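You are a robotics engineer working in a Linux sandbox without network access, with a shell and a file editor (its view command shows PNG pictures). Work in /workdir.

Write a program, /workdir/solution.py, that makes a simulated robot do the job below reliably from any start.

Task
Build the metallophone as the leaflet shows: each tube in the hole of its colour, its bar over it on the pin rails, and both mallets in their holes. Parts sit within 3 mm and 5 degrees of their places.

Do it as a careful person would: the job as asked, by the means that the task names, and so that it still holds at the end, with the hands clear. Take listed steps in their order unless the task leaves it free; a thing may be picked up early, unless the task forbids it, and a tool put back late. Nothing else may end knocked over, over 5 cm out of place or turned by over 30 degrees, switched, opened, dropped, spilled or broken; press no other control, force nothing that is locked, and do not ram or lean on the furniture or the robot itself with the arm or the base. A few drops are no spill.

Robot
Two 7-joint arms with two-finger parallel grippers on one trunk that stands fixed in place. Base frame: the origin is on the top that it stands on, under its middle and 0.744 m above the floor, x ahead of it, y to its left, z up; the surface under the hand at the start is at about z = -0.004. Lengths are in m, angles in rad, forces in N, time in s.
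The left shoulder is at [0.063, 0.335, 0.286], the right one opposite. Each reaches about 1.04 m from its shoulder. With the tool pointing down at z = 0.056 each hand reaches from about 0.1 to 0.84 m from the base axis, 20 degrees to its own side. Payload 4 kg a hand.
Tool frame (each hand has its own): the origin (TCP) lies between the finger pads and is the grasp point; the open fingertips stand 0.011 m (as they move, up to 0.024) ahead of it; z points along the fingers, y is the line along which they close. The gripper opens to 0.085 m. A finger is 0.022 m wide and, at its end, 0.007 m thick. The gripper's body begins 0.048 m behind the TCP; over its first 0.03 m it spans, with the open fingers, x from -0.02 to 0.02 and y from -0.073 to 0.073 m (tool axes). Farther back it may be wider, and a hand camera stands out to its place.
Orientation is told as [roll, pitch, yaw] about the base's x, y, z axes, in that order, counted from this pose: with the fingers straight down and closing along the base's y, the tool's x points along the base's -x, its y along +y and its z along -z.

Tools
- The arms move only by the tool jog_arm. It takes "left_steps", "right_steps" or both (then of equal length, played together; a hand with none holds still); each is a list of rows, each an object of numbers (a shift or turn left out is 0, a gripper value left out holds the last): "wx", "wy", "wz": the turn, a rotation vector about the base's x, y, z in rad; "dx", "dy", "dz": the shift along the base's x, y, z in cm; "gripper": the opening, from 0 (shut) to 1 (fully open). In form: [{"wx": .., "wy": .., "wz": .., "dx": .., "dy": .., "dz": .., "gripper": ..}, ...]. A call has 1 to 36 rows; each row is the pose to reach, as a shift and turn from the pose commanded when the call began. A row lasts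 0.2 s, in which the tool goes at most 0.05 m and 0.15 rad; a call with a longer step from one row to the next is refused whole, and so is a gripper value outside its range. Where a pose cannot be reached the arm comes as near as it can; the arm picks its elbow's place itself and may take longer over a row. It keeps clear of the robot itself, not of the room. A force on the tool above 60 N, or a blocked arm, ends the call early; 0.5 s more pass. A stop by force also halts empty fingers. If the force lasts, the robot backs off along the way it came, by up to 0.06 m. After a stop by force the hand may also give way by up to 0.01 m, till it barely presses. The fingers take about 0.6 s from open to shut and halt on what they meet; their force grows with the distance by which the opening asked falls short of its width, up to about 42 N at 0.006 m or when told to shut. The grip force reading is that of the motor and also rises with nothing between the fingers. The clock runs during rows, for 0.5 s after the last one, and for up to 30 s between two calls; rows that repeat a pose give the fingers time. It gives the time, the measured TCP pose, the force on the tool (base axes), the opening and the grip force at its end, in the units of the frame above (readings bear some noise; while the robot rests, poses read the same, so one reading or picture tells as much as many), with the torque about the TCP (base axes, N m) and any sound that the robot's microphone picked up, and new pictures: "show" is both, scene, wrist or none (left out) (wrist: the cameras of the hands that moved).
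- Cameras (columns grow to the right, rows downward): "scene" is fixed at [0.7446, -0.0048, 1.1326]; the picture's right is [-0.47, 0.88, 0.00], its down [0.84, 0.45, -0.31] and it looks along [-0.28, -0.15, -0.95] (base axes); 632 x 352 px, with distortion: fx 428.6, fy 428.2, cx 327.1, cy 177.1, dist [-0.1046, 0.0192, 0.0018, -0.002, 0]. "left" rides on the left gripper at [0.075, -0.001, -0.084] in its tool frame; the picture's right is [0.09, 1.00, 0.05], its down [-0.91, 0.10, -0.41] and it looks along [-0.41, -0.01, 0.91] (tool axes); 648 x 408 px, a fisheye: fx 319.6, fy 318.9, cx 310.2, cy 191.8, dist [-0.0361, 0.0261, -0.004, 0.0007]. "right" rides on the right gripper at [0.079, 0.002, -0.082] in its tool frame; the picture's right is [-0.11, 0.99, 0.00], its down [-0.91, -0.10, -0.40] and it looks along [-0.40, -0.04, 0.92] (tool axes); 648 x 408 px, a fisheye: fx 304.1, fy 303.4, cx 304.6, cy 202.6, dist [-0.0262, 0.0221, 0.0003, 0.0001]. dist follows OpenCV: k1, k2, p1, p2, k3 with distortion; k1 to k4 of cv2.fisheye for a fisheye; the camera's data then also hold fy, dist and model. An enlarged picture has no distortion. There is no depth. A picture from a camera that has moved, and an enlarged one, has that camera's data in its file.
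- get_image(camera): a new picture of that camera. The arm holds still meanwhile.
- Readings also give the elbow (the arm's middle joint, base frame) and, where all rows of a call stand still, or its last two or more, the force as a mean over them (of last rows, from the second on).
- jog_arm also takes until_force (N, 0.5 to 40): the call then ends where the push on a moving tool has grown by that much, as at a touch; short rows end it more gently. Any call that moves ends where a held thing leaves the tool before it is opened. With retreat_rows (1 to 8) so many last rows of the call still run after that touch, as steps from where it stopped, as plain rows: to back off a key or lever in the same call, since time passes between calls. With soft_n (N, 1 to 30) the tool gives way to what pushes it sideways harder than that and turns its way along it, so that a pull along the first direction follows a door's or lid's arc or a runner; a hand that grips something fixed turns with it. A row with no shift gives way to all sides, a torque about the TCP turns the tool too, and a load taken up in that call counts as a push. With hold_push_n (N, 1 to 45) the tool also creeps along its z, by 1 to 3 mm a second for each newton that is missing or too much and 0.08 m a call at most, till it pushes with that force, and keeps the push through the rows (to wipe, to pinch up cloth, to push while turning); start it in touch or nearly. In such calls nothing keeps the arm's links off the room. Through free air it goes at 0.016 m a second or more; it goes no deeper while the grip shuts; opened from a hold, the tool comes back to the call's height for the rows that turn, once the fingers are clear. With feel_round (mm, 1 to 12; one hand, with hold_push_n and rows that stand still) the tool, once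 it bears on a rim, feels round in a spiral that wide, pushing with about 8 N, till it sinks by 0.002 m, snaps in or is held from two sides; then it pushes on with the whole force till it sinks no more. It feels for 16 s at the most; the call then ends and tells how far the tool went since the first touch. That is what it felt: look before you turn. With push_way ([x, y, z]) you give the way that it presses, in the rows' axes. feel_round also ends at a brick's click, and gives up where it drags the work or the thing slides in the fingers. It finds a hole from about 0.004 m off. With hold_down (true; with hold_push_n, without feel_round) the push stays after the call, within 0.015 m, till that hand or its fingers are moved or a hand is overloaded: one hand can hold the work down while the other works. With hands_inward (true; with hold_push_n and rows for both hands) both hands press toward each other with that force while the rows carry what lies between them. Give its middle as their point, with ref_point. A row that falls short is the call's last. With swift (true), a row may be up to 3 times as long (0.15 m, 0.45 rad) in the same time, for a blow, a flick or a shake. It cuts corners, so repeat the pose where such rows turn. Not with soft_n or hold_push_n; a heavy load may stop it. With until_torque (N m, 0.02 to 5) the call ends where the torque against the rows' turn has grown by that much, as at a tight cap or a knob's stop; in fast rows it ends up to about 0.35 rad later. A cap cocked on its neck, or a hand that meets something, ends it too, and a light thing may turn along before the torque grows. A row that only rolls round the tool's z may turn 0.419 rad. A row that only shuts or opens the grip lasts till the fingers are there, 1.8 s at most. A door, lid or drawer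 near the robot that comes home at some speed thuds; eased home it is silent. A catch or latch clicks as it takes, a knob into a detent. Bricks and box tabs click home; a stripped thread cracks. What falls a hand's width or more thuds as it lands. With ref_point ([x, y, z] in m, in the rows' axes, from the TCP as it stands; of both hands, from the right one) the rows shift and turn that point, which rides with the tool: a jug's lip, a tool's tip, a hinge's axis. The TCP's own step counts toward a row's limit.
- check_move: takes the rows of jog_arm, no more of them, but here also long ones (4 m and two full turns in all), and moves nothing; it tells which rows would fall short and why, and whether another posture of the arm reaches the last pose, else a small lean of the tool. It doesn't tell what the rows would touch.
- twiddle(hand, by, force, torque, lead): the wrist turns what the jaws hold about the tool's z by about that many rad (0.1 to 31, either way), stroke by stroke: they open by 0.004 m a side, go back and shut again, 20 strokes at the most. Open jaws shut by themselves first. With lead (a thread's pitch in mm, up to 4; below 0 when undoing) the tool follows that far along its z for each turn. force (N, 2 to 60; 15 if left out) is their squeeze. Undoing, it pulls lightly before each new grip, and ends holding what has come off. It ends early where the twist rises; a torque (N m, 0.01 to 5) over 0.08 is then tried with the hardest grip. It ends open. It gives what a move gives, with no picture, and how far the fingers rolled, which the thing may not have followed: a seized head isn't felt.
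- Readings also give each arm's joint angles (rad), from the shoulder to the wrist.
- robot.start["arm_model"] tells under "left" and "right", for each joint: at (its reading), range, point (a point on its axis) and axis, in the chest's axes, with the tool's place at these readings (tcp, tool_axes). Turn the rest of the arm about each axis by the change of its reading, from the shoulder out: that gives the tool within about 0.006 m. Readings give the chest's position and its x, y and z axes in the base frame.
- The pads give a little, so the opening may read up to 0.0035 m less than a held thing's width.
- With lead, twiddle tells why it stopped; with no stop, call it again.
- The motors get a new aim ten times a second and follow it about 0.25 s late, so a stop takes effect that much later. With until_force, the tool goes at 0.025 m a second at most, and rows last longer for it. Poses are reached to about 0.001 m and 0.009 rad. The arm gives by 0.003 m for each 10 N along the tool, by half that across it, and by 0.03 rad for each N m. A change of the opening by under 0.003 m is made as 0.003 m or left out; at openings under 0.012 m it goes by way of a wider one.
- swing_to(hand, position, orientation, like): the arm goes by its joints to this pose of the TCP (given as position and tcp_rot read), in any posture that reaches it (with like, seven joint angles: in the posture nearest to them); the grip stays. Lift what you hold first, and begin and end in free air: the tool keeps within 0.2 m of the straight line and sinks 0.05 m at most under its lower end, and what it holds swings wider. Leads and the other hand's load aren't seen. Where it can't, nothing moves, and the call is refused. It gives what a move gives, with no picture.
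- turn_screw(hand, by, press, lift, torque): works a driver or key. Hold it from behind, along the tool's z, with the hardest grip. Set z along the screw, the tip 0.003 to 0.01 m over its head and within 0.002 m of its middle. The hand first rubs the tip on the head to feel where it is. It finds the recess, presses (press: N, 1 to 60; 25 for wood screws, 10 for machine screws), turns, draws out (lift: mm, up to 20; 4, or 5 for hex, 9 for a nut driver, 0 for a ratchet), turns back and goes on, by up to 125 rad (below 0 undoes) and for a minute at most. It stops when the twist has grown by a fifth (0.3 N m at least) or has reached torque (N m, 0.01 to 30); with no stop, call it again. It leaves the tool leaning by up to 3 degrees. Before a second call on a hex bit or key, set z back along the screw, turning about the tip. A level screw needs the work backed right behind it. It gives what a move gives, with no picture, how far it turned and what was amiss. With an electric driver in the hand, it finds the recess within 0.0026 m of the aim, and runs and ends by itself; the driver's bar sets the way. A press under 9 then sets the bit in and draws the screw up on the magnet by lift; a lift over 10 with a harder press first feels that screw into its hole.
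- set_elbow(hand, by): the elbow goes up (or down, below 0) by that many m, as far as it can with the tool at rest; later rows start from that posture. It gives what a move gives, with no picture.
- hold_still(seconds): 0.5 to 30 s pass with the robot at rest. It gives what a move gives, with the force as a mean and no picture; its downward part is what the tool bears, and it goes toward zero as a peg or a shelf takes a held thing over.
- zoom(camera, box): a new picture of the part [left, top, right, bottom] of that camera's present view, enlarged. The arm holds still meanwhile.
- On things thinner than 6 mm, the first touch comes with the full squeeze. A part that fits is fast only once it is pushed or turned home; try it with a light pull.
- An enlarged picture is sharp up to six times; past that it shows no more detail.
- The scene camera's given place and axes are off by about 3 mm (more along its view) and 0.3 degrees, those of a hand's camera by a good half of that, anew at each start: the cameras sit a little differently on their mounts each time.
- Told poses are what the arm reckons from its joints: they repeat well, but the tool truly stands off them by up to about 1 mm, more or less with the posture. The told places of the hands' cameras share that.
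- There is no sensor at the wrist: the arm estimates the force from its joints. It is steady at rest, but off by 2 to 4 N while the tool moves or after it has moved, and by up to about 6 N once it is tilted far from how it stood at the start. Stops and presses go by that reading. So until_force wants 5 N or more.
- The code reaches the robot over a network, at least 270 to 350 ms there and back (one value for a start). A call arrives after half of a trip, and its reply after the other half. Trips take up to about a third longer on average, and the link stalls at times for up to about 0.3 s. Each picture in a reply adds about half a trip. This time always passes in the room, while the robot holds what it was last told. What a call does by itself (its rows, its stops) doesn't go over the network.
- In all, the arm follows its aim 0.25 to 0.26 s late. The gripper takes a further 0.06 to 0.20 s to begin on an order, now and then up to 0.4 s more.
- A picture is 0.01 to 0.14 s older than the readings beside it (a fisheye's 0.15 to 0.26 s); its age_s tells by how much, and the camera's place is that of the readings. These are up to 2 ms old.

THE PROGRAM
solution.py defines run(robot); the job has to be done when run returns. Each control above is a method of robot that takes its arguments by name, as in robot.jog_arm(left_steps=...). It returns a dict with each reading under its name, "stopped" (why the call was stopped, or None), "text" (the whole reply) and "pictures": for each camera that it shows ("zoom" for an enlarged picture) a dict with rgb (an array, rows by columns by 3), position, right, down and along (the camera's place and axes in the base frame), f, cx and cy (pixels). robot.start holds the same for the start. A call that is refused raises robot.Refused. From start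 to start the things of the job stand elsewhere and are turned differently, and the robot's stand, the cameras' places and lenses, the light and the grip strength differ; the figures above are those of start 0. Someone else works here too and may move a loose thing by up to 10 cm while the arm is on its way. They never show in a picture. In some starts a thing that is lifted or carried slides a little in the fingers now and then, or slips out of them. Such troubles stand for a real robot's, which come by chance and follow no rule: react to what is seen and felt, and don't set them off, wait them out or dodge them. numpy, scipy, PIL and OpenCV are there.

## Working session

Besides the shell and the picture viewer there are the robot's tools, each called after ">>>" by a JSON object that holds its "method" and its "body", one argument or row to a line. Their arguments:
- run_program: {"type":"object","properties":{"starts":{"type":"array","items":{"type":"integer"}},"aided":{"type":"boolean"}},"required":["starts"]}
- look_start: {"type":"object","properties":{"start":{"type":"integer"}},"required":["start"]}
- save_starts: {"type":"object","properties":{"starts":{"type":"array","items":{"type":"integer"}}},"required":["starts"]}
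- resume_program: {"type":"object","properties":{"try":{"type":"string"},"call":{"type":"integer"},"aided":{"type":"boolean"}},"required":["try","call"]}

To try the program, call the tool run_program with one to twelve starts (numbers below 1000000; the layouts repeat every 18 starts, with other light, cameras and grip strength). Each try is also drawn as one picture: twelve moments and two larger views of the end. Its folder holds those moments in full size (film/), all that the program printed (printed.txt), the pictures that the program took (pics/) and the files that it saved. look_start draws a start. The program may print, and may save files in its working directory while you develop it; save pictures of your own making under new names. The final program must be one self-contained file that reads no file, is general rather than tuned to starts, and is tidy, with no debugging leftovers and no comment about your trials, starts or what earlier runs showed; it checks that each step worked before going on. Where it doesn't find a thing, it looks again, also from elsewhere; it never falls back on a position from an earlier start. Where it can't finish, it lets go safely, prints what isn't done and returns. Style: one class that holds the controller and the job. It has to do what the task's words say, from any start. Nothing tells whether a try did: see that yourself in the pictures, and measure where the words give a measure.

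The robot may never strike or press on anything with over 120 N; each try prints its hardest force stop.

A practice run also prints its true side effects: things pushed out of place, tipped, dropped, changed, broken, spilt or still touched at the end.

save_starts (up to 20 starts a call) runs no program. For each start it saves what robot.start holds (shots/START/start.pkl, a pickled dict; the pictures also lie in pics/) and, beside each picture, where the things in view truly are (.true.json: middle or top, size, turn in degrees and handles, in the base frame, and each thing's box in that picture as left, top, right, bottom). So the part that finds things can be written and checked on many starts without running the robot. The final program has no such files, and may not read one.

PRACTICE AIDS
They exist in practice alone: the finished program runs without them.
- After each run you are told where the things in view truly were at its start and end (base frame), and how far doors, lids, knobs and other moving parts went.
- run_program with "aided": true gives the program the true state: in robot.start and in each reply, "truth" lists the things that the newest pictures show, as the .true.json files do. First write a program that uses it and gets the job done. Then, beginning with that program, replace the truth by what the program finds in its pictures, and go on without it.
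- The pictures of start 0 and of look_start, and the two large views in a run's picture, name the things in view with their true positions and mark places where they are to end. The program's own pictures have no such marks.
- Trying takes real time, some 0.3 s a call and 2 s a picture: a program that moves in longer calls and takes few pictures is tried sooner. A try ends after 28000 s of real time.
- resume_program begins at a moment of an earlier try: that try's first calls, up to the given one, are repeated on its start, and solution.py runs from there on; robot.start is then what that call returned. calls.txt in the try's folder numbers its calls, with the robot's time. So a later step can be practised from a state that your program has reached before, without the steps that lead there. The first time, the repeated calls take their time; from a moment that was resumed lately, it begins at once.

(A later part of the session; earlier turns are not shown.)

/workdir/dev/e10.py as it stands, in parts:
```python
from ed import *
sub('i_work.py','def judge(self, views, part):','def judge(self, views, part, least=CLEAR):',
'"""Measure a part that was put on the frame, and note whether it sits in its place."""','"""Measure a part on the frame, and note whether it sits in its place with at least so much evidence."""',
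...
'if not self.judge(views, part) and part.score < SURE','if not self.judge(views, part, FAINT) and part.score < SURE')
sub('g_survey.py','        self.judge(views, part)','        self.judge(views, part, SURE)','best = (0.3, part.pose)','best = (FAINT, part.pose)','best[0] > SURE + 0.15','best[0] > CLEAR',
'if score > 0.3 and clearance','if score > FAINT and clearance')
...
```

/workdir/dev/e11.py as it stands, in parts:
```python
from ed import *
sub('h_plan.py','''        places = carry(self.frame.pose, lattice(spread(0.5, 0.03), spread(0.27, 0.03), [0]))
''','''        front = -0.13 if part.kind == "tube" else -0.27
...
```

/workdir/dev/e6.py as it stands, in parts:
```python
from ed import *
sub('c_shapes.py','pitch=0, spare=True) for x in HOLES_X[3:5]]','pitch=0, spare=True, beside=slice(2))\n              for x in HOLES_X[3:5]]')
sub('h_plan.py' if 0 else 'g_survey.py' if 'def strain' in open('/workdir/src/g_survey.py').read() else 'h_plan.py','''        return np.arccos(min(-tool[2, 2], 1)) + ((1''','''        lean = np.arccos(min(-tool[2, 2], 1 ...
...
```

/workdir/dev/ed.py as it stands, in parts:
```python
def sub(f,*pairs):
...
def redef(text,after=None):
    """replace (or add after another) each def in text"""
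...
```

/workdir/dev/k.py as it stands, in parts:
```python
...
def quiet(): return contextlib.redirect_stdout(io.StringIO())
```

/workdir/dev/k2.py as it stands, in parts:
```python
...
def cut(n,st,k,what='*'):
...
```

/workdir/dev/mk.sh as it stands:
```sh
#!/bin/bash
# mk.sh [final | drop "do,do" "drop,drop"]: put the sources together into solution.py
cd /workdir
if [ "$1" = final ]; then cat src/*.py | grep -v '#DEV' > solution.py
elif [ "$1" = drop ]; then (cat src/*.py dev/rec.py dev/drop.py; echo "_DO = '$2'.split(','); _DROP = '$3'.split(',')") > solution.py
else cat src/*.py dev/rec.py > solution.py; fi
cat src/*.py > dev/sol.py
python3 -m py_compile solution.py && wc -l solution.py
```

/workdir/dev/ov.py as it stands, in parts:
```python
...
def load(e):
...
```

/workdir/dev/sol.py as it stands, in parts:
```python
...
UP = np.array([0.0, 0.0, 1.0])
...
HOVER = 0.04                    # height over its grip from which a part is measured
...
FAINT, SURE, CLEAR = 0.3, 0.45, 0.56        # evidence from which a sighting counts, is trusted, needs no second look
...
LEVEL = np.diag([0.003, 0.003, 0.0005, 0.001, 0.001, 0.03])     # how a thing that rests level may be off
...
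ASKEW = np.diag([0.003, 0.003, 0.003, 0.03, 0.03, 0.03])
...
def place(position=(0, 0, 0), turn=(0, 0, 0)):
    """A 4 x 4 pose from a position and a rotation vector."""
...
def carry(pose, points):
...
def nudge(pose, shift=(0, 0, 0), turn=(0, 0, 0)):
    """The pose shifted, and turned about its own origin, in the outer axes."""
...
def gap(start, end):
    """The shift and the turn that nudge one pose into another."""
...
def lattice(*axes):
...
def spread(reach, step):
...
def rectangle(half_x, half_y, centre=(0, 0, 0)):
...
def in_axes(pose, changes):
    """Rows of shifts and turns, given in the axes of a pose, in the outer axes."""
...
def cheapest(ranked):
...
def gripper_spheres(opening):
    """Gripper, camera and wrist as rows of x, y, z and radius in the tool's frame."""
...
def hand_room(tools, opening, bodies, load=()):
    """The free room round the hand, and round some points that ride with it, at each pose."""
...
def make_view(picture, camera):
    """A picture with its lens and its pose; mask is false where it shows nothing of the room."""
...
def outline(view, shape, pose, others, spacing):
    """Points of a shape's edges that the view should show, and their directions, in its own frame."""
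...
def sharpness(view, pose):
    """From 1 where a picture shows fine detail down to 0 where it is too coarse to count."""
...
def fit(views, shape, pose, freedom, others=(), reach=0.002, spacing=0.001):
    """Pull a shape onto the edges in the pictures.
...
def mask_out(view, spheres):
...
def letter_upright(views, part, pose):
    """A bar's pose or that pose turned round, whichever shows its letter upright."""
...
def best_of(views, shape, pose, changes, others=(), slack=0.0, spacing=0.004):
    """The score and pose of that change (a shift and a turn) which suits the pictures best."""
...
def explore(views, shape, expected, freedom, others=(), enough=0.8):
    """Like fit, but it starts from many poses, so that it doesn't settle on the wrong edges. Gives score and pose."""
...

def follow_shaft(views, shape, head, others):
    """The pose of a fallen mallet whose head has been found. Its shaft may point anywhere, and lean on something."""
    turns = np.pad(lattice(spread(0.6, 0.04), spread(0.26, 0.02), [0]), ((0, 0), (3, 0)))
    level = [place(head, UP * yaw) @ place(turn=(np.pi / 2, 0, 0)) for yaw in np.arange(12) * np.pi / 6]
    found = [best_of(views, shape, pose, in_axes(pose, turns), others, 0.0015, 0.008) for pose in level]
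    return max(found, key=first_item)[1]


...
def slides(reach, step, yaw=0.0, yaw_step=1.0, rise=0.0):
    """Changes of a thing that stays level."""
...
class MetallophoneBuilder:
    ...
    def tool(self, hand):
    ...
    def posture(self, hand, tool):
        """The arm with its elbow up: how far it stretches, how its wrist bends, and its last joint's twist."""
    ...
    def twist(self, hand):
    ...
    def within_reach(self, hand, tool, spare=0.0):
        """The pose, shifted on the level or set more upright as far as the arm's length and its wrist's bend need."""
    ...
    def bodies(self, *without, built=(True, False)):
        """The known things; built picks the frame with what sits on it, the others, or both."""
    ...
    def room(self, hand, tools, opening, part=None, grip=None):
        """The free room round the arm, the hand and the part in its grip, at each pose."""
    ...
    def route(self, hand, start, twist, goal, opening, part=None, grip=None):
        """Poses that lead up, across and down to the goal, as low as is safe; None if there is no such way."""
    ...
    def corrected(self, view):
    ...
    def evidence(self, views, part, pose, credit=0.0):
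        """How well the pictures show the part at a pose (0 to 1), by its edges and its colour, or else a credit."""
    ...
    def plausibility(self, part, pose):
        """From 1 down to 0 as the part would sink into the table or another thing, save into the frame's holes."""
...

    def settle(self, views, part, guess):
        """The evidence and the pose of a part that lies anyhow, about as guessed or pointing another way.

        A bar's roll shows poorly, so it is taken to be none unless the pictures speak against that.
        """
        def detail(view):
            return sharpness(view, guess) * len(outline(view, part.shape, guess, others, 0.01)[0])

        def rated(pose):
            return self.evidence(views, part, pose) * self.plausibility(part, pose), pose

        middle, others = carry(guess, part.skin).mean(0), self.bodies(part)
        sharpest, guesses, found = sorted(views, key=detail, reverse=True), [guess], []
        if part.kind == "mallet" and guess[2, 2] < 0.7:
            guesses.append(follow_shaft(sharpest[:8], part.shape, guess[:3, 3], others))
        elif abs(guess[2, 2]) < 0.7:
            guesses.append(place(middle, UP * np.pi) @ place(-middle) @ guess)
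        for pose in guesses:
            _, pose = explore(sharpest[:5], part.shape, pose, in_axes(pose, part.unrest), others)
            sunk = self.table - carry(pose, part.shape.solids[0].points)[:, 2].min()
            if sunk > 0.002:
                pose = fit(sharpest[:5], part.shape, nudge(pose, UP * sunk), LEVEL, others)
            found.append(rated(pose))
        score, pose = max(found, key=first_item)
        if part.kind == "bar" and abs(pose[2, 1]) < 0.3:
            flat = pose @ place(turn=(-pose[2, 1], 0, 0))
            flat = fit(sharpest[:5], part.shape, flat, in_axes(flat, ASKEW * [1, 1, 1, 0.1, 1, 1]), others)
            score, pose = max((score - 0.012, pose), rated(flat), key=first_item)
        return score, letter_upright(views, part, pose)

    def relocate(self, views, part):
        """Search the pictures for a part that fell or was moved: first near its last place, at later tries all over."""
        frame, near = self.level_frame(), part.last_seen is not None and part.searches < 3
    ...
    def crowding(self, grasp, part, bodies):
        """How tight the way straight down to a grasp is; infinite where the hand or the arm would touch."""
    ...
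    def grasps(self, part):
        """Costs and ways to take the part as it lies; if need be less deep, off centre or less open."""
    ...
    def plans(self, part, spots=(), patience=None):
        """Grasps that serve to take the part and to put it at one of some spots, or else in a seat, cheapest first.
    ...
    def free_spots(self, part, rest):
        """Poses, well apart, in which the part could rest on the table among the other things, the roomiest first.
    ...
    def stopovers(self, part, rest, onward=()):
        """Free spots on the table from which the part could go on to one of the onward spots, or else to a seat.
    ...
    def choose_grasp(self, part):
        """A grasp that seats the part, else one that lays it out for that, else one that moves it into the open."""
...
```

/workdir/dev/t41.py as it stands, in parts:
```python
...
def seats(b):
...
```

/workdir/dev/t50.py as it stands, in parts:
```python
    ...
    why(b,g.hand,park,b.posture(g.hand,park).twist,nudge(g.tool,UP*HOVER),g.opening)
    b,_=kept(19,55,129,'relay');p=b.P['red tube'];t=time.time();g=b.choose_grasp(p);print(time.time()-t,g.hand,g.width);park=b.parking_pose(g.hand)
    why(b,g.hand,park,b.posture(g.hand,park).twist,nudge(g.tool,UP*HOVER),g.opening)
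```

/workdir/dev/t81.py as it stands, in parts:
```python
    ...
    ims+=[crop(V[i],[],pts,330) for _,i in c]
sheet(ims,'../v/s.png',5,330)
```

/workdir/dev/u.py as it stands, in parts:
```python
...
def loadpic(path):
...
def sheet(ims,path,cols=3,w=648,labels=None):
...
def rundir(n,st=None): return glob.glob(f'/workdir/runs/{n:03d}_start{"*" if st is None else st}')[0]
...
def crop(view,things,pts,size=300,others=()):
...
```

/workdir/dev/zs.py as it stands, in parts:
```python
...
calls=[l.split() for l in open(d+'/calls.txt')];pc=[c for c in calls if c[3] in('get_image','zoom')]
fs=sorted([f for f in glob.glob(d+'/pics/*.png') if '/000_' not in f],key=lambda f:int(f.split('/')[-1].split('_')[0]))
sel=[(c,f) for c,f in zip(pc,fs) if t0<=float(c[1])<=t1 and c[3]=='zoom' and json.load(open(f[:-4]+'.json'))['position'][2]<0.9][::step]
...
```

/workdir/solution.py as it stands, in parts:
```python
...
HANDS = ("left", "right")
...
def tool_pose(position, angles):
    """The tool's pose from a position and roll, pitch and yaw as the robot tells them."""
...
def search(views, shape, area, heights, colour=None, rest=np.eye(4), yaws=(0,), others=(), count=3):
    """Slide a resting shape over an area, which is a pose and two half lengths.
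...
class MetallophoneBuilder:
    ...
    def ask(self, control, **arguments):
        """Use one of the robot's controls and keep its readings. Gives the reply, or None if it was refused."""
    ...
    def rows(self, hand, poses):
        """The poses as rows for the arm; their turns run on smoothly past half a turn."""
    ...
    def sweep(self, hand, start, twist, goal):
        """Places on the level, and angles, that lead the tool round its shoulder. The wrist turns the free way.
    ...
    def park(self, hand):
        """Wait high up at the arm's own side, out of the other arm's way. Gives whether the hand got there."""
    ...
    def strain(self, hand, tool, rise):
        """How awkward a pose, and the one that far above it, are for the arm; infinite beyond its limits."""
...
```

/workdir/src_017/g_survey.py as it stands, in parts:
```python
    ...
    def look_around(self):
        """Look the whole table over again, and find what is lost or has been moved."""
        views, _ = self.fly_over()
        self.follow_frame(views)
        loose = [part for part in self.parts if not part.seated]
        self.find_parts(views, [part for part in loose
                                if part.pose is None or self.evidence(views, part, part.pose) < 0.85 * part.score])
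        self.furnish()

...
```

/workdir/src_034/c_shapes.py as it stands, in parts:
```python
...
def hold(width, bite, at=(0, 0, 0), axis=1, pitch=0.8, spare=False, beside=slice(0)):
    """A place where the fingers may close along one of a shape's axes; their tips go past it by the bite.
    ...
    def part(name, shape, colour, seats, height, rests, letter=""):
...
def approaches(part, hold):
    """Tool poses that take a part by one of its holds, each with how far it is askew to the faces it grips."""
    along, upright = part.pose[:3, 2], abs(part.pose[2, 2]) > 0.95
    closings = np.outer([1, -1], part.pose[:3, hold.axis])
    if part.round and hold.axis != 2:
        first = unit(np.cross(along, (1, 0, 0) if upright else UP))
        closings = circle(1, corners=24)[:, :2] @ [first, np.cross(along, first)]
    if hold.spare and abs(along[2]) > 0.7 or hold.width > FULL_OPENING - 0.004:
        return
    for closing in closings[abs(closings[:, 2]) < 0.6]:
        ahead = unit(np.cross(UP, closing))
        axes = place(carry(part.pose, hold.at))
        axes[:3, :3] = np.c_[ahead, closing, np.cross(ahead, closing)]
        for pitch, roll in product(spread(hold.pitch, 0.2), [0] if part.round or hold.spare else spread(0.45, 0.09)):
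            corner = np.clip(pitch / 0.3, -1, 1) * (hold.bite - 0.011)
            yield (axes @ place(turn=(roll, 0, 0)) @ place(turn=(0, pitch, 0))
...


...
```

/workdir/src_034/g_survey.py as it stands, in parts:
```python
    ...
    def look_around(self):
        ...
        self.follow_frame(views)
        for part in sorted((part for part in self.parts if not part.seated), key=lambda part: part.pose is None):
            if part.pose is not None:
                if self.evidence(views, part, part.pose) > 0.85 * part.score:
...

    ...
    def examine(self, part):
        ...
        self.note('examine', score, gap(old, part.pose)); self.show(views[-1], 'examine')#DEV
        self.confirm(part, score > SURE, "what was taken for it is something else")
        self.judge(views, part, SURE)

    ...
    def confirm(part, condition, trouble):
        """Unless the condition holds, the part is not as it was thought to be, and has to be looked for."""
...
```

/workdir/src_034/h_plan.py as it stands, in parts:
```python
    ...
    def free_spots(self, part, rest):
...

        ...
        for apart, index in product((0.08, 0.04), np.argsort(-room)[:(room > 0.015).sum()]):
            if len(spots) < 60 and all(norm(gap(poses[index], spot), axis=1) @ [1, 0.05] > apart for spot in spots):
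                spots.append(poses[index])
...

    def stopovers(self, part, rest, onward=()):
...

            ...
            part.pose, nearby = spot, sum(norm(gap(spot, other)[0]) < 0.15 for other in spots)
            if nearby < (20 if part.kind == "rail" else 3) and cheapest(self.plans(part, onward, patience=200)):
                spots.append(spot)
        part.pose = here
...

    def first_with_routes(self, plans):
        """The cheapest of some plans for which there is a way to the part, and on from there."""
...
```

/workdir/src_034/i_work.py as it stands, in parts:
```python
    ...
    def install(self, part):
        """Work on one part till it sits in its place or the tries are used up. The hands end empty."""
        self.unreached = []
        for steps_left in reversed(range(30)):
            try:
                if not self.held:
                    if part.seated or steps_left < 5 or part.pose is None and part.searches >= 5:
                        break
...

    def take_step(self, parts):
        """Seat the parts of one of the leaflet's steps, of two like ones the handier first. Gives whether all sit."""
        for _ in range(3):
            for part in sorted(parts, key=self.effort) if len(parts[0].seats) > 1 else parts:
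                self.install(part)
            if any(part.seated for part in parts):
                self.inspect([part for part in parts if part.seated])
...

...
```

```bash
cd /workdir/dev && cat > e.py <<'E'
from ed import *
redef('''
def tumble(views, part, guess, others):
    """The pose of a tube that is about where it was guessed, but may point anywhere and lean on something."""
    centre = part.skin.mean(0)
    ways = [place(carry(guess, centre), UP * yaw) @ place(turn=(np.pi / 2 + slope, 0, 0)) @ place(-centre)
            for yaw, slope in lattice(np.arange(18) * np.pi / 9, spread(1.0, 0.33))]
    found = [best_of(views, part.shape, way, slides(0.015, 0.005, rise=0.02), others, 0.003, 0.008) for way in ways]
    return [pose for _, pose in sorted(found, key=first_item)[-4:]]
''','follow_shaft')
redef('''
    def settle(self, views, part, guess):
        """The evidence and the pose of a part that lies anyhow, about as guessed or pointing another way.

        A bar's roll shows poorly, so it is taken to be none unless the pictures speak against that.
        """
        def detail(view):
            return sharpness(view, guess) * len(outline(view, part.shape, guess, others, 0.01)[0])

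        def rated(pose):
            return self.evidence(views, part, pose) * self.plausibility(part, pose), pose

        def refined(pose):
            _, pose = explore(sharpest[:5], part.shape, pose, in_axes(pose, part.unrest), others)
            sunk = self.table - carry(pose, part.shape.solids[0].points)[:, 2].min()
            return rated(fit(sharpest[:5], part.shape, nudge(pose, UP * sunk), LEVEL, others) if sunk > 0.002 else pose)

        middle, others = carry(guess, part.skin).mean(0), self.bodies(part)
        sharpest, guesses = sorted(views, key=detail, reverse=True), [guess]
        if part.kind == "mallet" and guess[2, 2] < 0.7:
            guesses.append(follow_shaft(sharpest[:8], part.shape, guess[:3, 3], others))
        elif abs(guess[2, 2]) < 0.7:
            guesses.append(place(middle, UP * np.pi) @ place(-middle) @ guess)
        score, pose = max(map(refined, guesses), key=first_item)
        if part.kind == "tube" and 0.2 < score < CLEAR:
            score, pose = max((score, pose), *map(refined, tumble(sharpest[:5], part, pose, others)), key=first_item)
        if part.kind == "bar" and abs(pose[2, 1]) < 0.3:
            flat = pose @ place(turn=(-pose[2, 1], 0, 0))
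            flat = fit(sharpest[:5], part.shape, flat, in_axes(flat, ASKEW * [1, 1, 1, 0.1, 1, 1]), others)
            score, pose = max((score - 0.012, pose), rated(flat), key=first_item)
        return score, letter_upright(views, part, pose)
''')
sub('c_shapes.py','if hold.spare and abs(along[2]) > 0.7 or','if hold.spare and along[2] > 0.7 or')
E
python3 e.py && ./mk.sh && cat > t83.py <<'E'
from k2 import *
from multiprocessing import Pool
def one(a):
    st,k,name=a
    b,V=cut(35,st,k,'around');p=b.P[name];t=time.time();s=io.StringIO()
    with contextlib.redirect_stdout(s): b.relocate(V,p)
    print(st,round(time.time()-t),p.last_seen,'\n'.join(l for l in s.getvalue().split('\n') if 'found' in l or 'maybe' in l and float(l.split()[1])>.25))
    at=p.pose if st==183 else place((.25,-.04,.02))
    pts=carry(place(at[:3,3]),rectangle(.06,.06))
    c=sorted([(sharpness(v,at),i) for i,v in enumerate(V) if crop(v,[],pts) is not None])[::-1][:6]
    return [crop(V[i],[(p.shape,p.pose)] if p.pose is not None else [],pts,260) for _,i in c]
sheet(sum(Pool(2).map(one,[(183,132,'red tube'),(186,788,'teal tube')]),[]),'../v/s.png',6,260)
E
python3 t83.py
```

```text
2010 solution.py
186 26 [ 0.1207 -0.0588  0.1165]    maybe 0.70 [0.75, 0.58] 0 [ 0.182 -0.05   0.005] 0.1
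   found teal tube 0.7 (array([ 0.1818, -0.0504,  0.0053]), array([-0.1322,  0.9866,  0.0953]))
```

View /workdir/v/s.png

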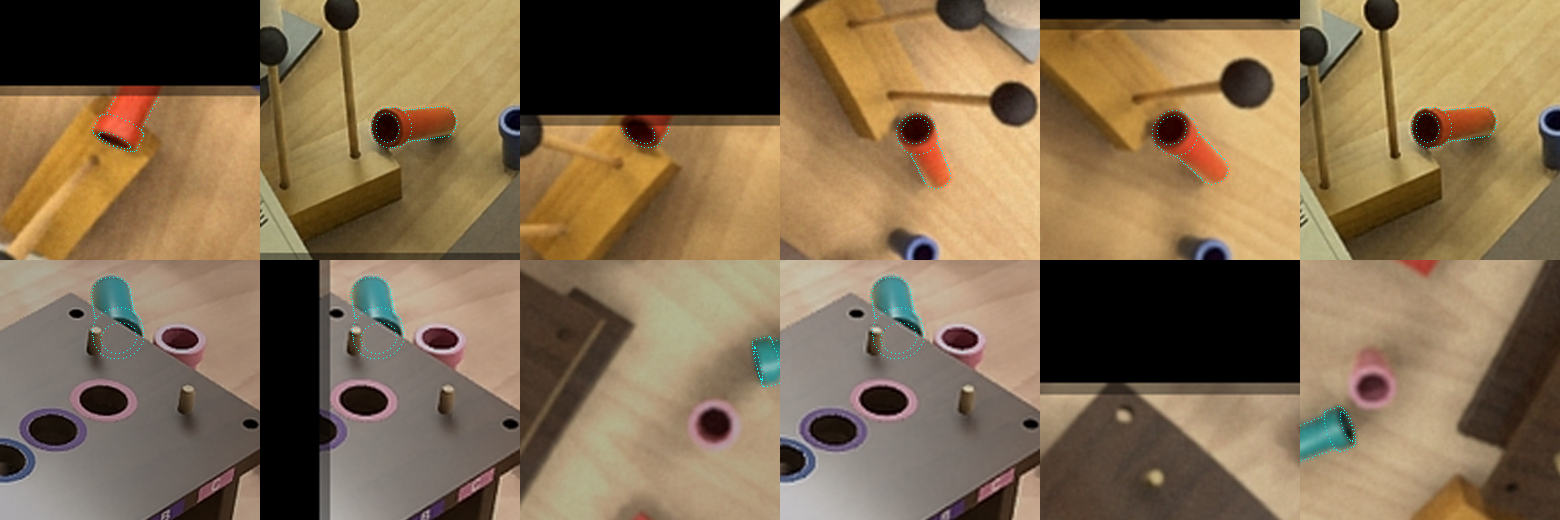

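```bash
cd /workdir && awk '/DROP teal/{f=1} f' runs/035_start186/printed.txt | grep -v 'maybe 0.[01]' | cut -c1-130 | tail -14
```

```text
  !! mishap at 732
   !! follow 0.76 [0.0, -0.0, -0.1] [0, 0, 0]
   maybe 0.32 [0.45, 0.16] 0 [ 0.135 -0.058  0.005] -0.03
   maybe 0.45 [0.3, 0.45] 3 [ 0.633 -0.283  0.006] 0.06
   maybe 0.45 [0.31, 0.5] 3 [ 0.634 -0.283  0.006] 0.06
   maybe 0.20 [0.46, 0.27] 0 [ 0.458 -0.152  0.084] 0.99
   found green tube 0.32 (array([ 0.1349, -0.0579,  0.0052]), array([ 0.1241,  0.9918, -0.029 ]))
   maybe 0.20 [0.14, 0.41] 0 [0.33  0.207 0.056] 0.98
   maybe 0.22 [0.42, 0.06] 0 [0.1   0.141 0.05 ] 1.0
   maybe 0.21 [0.17, 0.36] 0 [0.354 0.161 0.048] 0.81
   maybe 0.21 [0.2, 0.22] 0 [0.325 0.116 0.016] -0.75
   found teal tube 0.3 None
teal tube: it is nowhere to be seen
  !! mishap at 788
```

```bash
cd /workdir/dev && cat > e.py <<'E'
from ed import *
sub('g_survey.py',
'''        for part in sorted((part for part in self.parts if not part.seated), key=lambda part: part.pose is None):
''','''        loose = [part for part in self.parts if not part.seated]
        for part in sorted(loose, key=lambda part: (part.pose is None, part.searches)):
''',
'self.confirm(part, score > SURE, "what','self.confirm(part, score > (SURE if part.searches < 2 else FAINT), "what')
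sub('i_work.py','''        self.unreached = []
''','''        self.unreached, last_search = [], part.searches + 2
''','part.searches >= 5:','part.searches >= last_search:',
'''        """Seat the parts of one of the leaflet's steps, of two like ones the handier first. Gives whether all sit."""
        for _ in range(3):''','''        """Seat the parts of one of the leaflet's steps, of two like ones the handier first. Gives whether all sit.

        A part that can't be had is tried again once its neighbours are out of the way.
        """
        for _ in range(4):''')
E
python3 e.py && ./mk.sh && cat > t84.py <<'E'
from k2 import *
from multiprocessing import Pool
def one(a):
    st,k=a
    b,V=cut(35,st,k,'examine');p=b.P[b.label[8:]];b.unreached=[];t=time.time()
    with quiet(): _,p.pose=b.settle(V,p,p.pose)
    b.robot=None;pickle.dump(b,open(f'/tmp/c_{st}.pkl','wb'))
    if st==188:
        g=b.choose_grasp(p);return st,round(time.time()-t),g and(g.hand,g.width,g.tool[2,2],g.release.tool[2,2])
    out=[]
    for c,g in b.grasps(p):
        if st==189 and hand_room([g.tool],g.opening,b.ground[:1])[0]>.0008 and b.crowding(g,p,b.bodies(p))<np.inf:
            over=nudge(g.tool,UP*HOVER);h=g.hand
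            col=[b.within_reach(h,nudge(over,UP*r)) for r in np.arange(0,.33,.04)]
            out.append((h,g.tool[:3,2].round(1).tolist(),g.tool[:3,0].round(1).tolist(),b.route(h,b.aim[h],b.twist(h),over,g.opening) is not None,(b.room(h,col,g.opening)*1000).astype(int).tolist()))
    return '\n'.join(map(str,out[::4]))
for r in Pool(2).map(one,[(188,100),(189,480),(191,400),(186,496)],1): print(r)
E
python3 t84.py
```

```text
2014 solution.py
(188, 81, ('left', np.float64(0.022383770409046995), np.float64(-0.6967050312100659), np.float64(-0.6855470427175572)))
('left', [0.6, 0.4, -0.7], [0.8, -0.3, 0.5], False, [7, 13, 23, 27, 27, 27, 22, 10, -25])
('left', [0.7, 0.3, -0.6], [0.7, -0.4, 0.6], False, [3, 13, 26, 26, 26, 26, 25, 25, -19])
('left', [0.7, 0.3, -0.6], [-0.7, 0.4, -0.6], False, [5, 15, 26, 28, 28, 28, 27, 27, -17])
('right', [0.4, 0.4, -0.8], [0.9, -0.3, 0.3], False, [9, 13, 23, 25, 25, 25, 25, 25, 25])
('right', [0.6, 0.4, -0.7], [0.8, -0.3, 0.5], False, [7, 13, 23, 27, 27, 27, 27, 27, 27])
('right', [0.7, 0.3, -0.6], [0.7, -0.4, 0.6], False, [3, 13, 26, 26, 26, 26, 26, 26, 26])
('right', [0.7, 0.3, -0.6], [-0.7, 0.4, -0.6], False, [5, 15, 26, 28, 28, 28, 28, 28, 28])
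('right', [0.4, 0.4, -0.8], [-0.9, 0.3, -0.3], False, [9, 13, 23, 25, 25, 25, 25, 25, 25])
```

```bash
cd /workdir && (cat src/*.py; cat <<'E'
import pickle,re
def run(robot):
    s=pickle.load(open('/workdir/shots/191/start.pkl','rb'))
    class R:
        start={**s,**{k:v for k,v in robot.start.items() if k!='pictures'}};Refused=robot.Refused
        def __getattr__(self,n): return getattr(robot,n)
    b=MetallophoneBuilder(R())
    for h in HANDS: b.park(h)
    out=[]
    h='left'
    for name,c,azs in(('own',b.arms['left'].shoulder,(-1.4,-.7,0,.9)),('other',b.arms['right'].shoulder,(1.4,.7,0)),('pole',np.zeros(3),(-.9,0,.8,1.4))):
      for az in azs:
        line=[]
        for lean in(0,.4,.8,1.0,1.2):
          for tw in(0,np.pi):
            d=np.array([np.cos(az),np.sin(az),0])
            T=lambda r,z=.03:tool_pose(c*[1,1,0]+d*r+UP*z,(0,lean,az))@place(turn=UP*tw)
            rs=np.arange(.16,.035,-.005)
            ok=[r for r in rs if b.strain(h,T(r),.04)<np.inf]
            if not ok: line.append('-');continue
            rs=rs[rs<=ok[0]]
            way=[tool_pose((*at,.2),a) for at,a in b.sweep(h,b.aim[h],b.twist(h),T(.25))];way=way[::-(len(way)//9+1)][::-1]
            rep=b.ask('check_move',left_steps=b.rows(h,way+[T(.25)]+[T(r) for r in rs]))
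            t=rep['text'] if rep else 'refused';out.append((name,az,lean,tw,t))
            m=re.search(r'short: row ([\d, ]+)\(row \d+: ([^;]*)',t)
            bad=[int(x)-len(way)-2 for x in m.group(1).split(',')] if m else []
            bad=[x for x in bad if x>=0]
            line.append('R' if not rep else '%d%s/%d'%(rs[bad[0]]*1000+5.1 if bad else 40,m.group(2).split()[-1][0] if bad else '',ok[-1]*1000+.1))
        print(name,az,' '.join(line))
    pickle.dump(out,open('probe.pkl','wb'))
E
) > solution.py
```

```text
(no output)
```

>>> {"method": "resume_program", "body": {
  "try": "031_start191",
  "call": 1
}}

```text
start 191: the program ran to its end; ended at 38 s after 65 calls; force stops 0; side effects: none; picture: runs/037_start191/film.png
truly, at the start (base frame, m): red resonator tube middle [0.403, -0.381, 0.038], turned 93.0 degrees; red tone bar middle [0.531, -0.258, 0.009], turned 0.0 degrees; orange resonator tube middle [0.407, -0.332, 0.033], turned 90.0 degrees; orange tone bar middle [0.547, 0.394, 0.009], turned -167.0 degrees; yellow resonator tube middle [0.169, 0.289, 0.029], turned 94.0 degrees; yellow tone bar middle [0.362, 0.4, 0.009], turned -179.0 degrees; green resonator tube middle [0.194, 0.475, 0.027], turned 130.0 degrees; green tone bar middle [0.417, 0.396, 0.009], turned -178.0 degrees; teal resonator tube middle [0.257, 0.277, 0.024], turned 104.0 degrees; teal tone bar middle [0.586, -0.251, 0.009], turned 180.0 degrees; blue resonator tube middle [0.377, -0.213, 0.02], turned 114.0 degrees; blue tone bar middle [0.649, -0.236, 0.009], turned -164.0 degrees; purple resonator tube middle [0.246, 0.365, 0.017], turned 96.0 degrees; purple tone bar middle [0.481, 0.4, 0.009], turned 177.0 degrees; pink resonator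 tube middle [0.362, -0.259, 0.016], turned 78.0 degrees; pink tone bar middle [0.467, -0.274, 0.009], turned -2.0 degrees
truly, at the end (base frame, m): red resonator tube middle [0.403, -0.381, 0.038], turned 93.0 degrees; red tone bar middle [0.531, -0.258, 0.009], turned 0.0 degrees; orange resonator tube middle [0.407, -0.332, 0.033], turned 90.0 degrees; orange tone bar middle [0.547, 0.394, 0.009], turned -167.0 degrees; yellow resonator tube middle [0.169, 0.289, 0.029], turned 94.0 degrees; yellow tone bar middle [0.362, 0.4, 0.009], turned -179.0 degrees; green resonator tube middle [0.194, 0.475, 0.027], turned 130.0 degrees; green tone bar middle [0.417, 0.396, 0.009], turned -178.0 degrees; teal resonator tube middle [0.257, 0.277, 0.024], turned 104.0 degrees; teal tone bar middle [0.586, -0.251, 0.009], turned 180.0 degrees; blue resonator tube middle [0.377, -0.213, 0.02], turned 114.0 degrees; blue tone bar middle [0.649, -0.236, 0.009], turned -164.0 degrees; purple resonator tube middle [0.246, 0.365, 0.017], turned 96.0 degrees; purple tone bar middle [0.481, 0.4, 0.009], turned 177.0 degrees; pink resonator tube middle [0.362, -0.259, 0.016], turned 78.0 degrees; pink tone bar middle [0.467, -0.274, 0.009], turned -2.0 degrees
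own -1.4 - - - 115s/140 - 50b/40 - 50b/40 - 165s/40
own -0.7 - - - 120s/140 - 50b/40 - 55b/40 - 55b/40
own 0 - - - 120s/140 - 55b/40 - 55b/40 - 55b/40
own 0.9 - - - 115s/140 - 50b/40 - 55b/40 - 55b/40
other 1.4 150b/40 - - - - 50s/40 - 160s/40 - 150s/40
other 0.7 155b/40 110a/40 105b/40 75b/40 55b/40 55b/40 55b/40 55b/40 55b/40 55s/40
other 0 155s/40 110a/40 105s/40 75s/40 85s/40 85s/40 - - - -
pole -0.9 110b/40 70b/40 60b/40 45b/40 45s/40 45s/40 155s/40 155s/40 90s/40 90s/40
pole 0 105b/40 70b/40 55b/40 45b/40 50b/70 50b/40 45b/130 45b/40 45b/160 45b/40
pole 0.8 - - - - - - - - 45b/145 45b/145
pole 1.4 - - - - - - - - - -
```

```bash
cd /workdir && dev/mk.sh && grep -o 'blue resonator tube middle [^;]*' runs/031_start184/*.txt | head; ls runs/031_start184; ls runs/031_start184/pics | grep scene.png | tr '\n' ' '; cat runs/031_start184/printed.txt | head; ls runs/035_start184 | grep keep | tr '\n' ' ' | sed 's/keep_0//g;s/.pkl//g'; grep -E '^[a-z]+ tube|judge' runs/035_start184/printed.txt | cut -c1-100
```

```text
2014 solution.py
calls.txt
film
film.png
pics
printed.txt
solution.py
000_scene.png 009_scene.png 083_scene.png 276_scene.png 331_scene.png 396_scene.png 460_scene.png 522_scene.png blue tube: it is no longer where it was seen
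blue tube: it is nowhere to be seen
blue tube: what was taken for it is something else
blue tube: what was taken for it is something else
blue tube: what was taken for it is something else
blue tube: it is nowhere to be seen
Not done: a step of the leaflet could not be finished. Not in place: blue tube, first rail, second rail, red bar, orange bar, yellow bar, green bar, teal bar, blue bar, purple bar, pink bar, first mallet, second mallet.
130_around 140_examine 140_relay 166_examine 252_around 261_examine 261_relay 287_examine 287_relay 313_examine 313_relay 339_examine 339_relay 365_examine 365_relay 391_examine 391_relay 417_examine 417_relay 443_examine 443_relay 469_examine 469_relay 495_examine 495_relay red tube right 115.2 69 (0, 0.032, -1.0)
red tube: it slipped out of the fingers
   judge red tube off 181.9 0.64 z -89.6 tilt 1.531
red tube right 283.8 140 (9, 0.032, -0.8)
   judge red tube off 587.5 0.80 z -30.7 tilt 0.001
red tube right 375.8 166 (0, 0.032, -1.0)
   judge red tube off 0.1 0.70 z -0.1 tilt 0.007
orange tube right 424.4 190 (0, 0.032, -1.0)
orange tube: it slipped out of the fingers
   judge orange tube off 283.7 0.74 z -89.2 tilt 1.516
orange tube left 578.6 261 (11, 0.032, -0.97)
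   judge orange tube off 320.8 0.77 z -90.2 tilt 1.518
orange tube left 671.0 287 (11, 0.032, -1.0)
   judge orange tube off 318.8 0.78 z -89.9 tilt 1.520
orange tube left 759.2 313 (11, 0.032, -1.0)
   judge orange tube off 319.5 0.76 z -91.0 tilt 1.531
orange tube left 847.7 339 (11, 0.032, -1.0)
   judge orange tube off 320.4 0.75 z -90.9 tilt 1.528
orange tube left 935.3 365 (11, 0.032, -1.0)
   judge orange tube off 319.8 0.76 z -90.5 tilt 1.522
orange tube left 1023.5 391 (11, 0.032, -1.0)
   judge orange tube off 319.1 0.77 z -90.5 tilt 1.520
orange tube left 1111.5 417 (11, 0.032, -1.0)
   judge orange tube off 319.4 0.74 z -90.7 tilt 1.520
orange tube left 1199.8 443 (11, 0.032, -1.0)
   judge orange tube off 319.5 0.76 z -89.8 tilt 1.517
orange tube left 1286.4 469 (11, 0.032, -1.0)
   judge orange tube off 319.9 0.74 z -90.6 tilt 1.521
orange tube left 1374.3 495 (11, 0.032, -1.0)
```

```bash
cd /workdir/dev && cat > t85.py <<'E'
from k2 import *
from multiprocessing import Pool
def one(k):
    b,V=cut(35,184,k,'relay');p=b.P['orange tube'];t=time.time();o=[]
    o.append((k,p.pose[:3,3],p.pose[:3,2],b.size))
    F=b.free_spots(p,p.rests[0]);s1=b.stopovers(p,p.rests[0]);o.append((len(F),[s[:2,3].round(2).tolist() for s in s1],round(time.time()-t)))
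    P=list(islice(b.plans(p,s1),60));o.append((len(P),round(time.time()-t)))
    for c,g in P[:3]:
        h,over,tw=g.hand,nudge(g.tool,UP*HOVER),b.posture(g.hand,g.tool).twist
        o.append((round(c,2),h,g.tool[:3,2].round(2),g.release.tool[:3,3].round(2),g.release.tool[:3,2].round(2),b.route(h,b.aim[h],b.twist(h),over,g.opening) is not None,b.route(h,over,tw,nudge(g.release.tool,UP*(p.shape.entry+.015)),g.width,p,g.grip) is not None))
    b.robot=None;pickle.dump((b,s1),open(f'/tmp/c_184_{k}.pkl','wb'))
    return '\n'.join(map(str,o))
for r in Pool(2).map(one,[261,287],1): print(r)
E
python3 t85.py
```

```text
(261, array([ 0.2076, -0.1306,  0.0109]), array([-0.1056, -0.9929,  0.0547]), np.float64(1.0533263142502043))
(13, [[0.46, -0.46], [0.17, -0.1], [0.1, 0.13], [0.38, -0.4], [0.15, 0.06], [0.21, 0.24], [0.31, -0.27], [0.41, -0.45], [0.11, 0.07], [0.21, -0.11]], 36)
(0, 43)
(287, array([ 0.1727, -0.1018,  0.01  ]), array([-0.969 ,  0.2414,  0.053 ]), np.float64(1.0533263142502043))
(13, [[0.46, -0.46], [0.17, -0.1], [0.1, 0.13], [0.38, -0.4], [0.15, 0.06], [0.21, 0.24], [0.31, -0.27], [0.41, -0.45], [0.11, 0.07], [0.21, -0.11]], 37)
(32, 49)
(np.float64(3.02), 'right', array([ 0.74, -0.01, -0.67]), array([0.22, 0.23, 0.08]), array([-0.5 ,  0.43, -0.75]), False, False)
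(np.float64(3.1), 'right', array([ 0.74, -0.01, -0.67]), array([ 0.45, -0.47,  0.08]), array([ 0.12,  0.65, -0.75]), False, False)
(np.float64(3.15), 'right', array([ 0.74, -0.01, -0.67]), array([0.22, 0.23, 0.08]), array([-0.5 ,  0.43, -0.75]), False, False)
```

```bash
cd /workdir/dev && cat > e.py <<'E'
from ed import *
sub('h_plan.py','''            if nearby < (20 if part.kind == "rail" else 3) and cheapest(self.plans(part, onward, patience=200)):
''','''            if (nearby < (20 if part.kind == "rail" else 3) and apartness(spot, here) > 0.03
                    and self.first_with_routes(islice(self.plans(part, onward, patience=200), 4))):
''','''all(norm(gap(poses[index], spot), axis=1) @ [1, 0.05] > apart for spot in spots)''','''all(apartness(poses[index], spot) > apart for spot in spots)''')
redef('''
def apartness(one, other):
    """How much two poses differ, as a length."""
    return norm(gap(one, other), axis=1) @ [1, 0.05]
''','gap')
E
python3 e.py && ./mk.sh && cat > t86.py <<'E'
from k2 import *
from multiprocessing import Pool
def one(k):
    if k:
        b,V=cut(35,184,k,'relay');p=b.P['orange tube'];o=[]
        for _ in range(3):
            t=time.time();g=b.choose_grasp(p)
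            if not g: break
            p.pose=g.release.tool@inv(g.grip);o.append((round(time.time()-t),g.hand,len(g.spots),p.pose[:3,3].round(2),p.pose[:3,2].round(2)))
            if not g.spots: break
        return o
    b,_=cut(35,184,130,'around');run=rundir(31,184)
    files=sorted(glob.glob(run+'/pics/*.png'));i=[k for k,f in enumerate(files) if '276_scene' in f][0]
    V=[b.corrected(make_view(loadpic(f),f.split('_')[-1][:-4].replace('zoom','scene'))) for f in files[i-12:i+10]]
    for v in V:
        if v.camera in HANDS:
            s=gripper_spheres(.085);s=s[s[:,2]>-.09];mask_out(v,np.c_[carry(v.told@inv(b.cameras[v.camera].mount),s[:,:3]),s[:,3]*1.25+.0015])
    for q in b.parts[:5]: q.seat=q.seats[0];q.pose=b.frame.pose@q.seat;q.seated=True
    p=b.P['blue tube'];p.last_seen=p.pose[:3,3];at=p.pose;p.pose=None;b.robot=None
    pickle.dump((b,V),open('/tmp/under.pkl','wb'))
    pts=carry(place(at[:3,3]),rectangle(.11,.11))
    c=[(i,crop(v,[],pts,260)) for i,v in enumerate(V)];c=[x for x in c if x[1] is not None]
    sheet([x[1] for x in c],'../v/s.png',7,260,[x[0] for x in c])
    return (inv(b.frame.pose)@at)[:3,3],(inv(b.frame.pose)@b.leaflet.pose)[:3,3],(inv(b.frame.pose)@b.furniture[-1][1])[:3,3],[(inv(b.frame.pose)@r.pose)[:2,[3,0]].T for r in b.parts[8:10]]
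for r in Pool(2).map(one,[261,0],1): print(r)
E
python3 t86.py
```

```text
2020 solution.py
[(141, 'left', 10, array([ 0.17, -0.1 ,  0.01]), array([0.24, 0.97, 0.05])), (42, 'right', 10, array([0.21, 0.24, 0.07]), array([-0., -0.,  1.])), (2, 'right', 0, array([ 0.46, -0.25,  0.11]), array([0., 0., 1.]))]
(array([-0.0967,  0.1187, -0.0597]), array([-0.2739,  0.1944, -0.1055]), array([ 0.0498,  0.1719, -0.1058]), [array([[ 0.0021, -0.137 ],
       [-0.9994,  0.0354]]), array([[-0.0321, -0.2105],
       [ 0.9997,  0.026 ]])])
```

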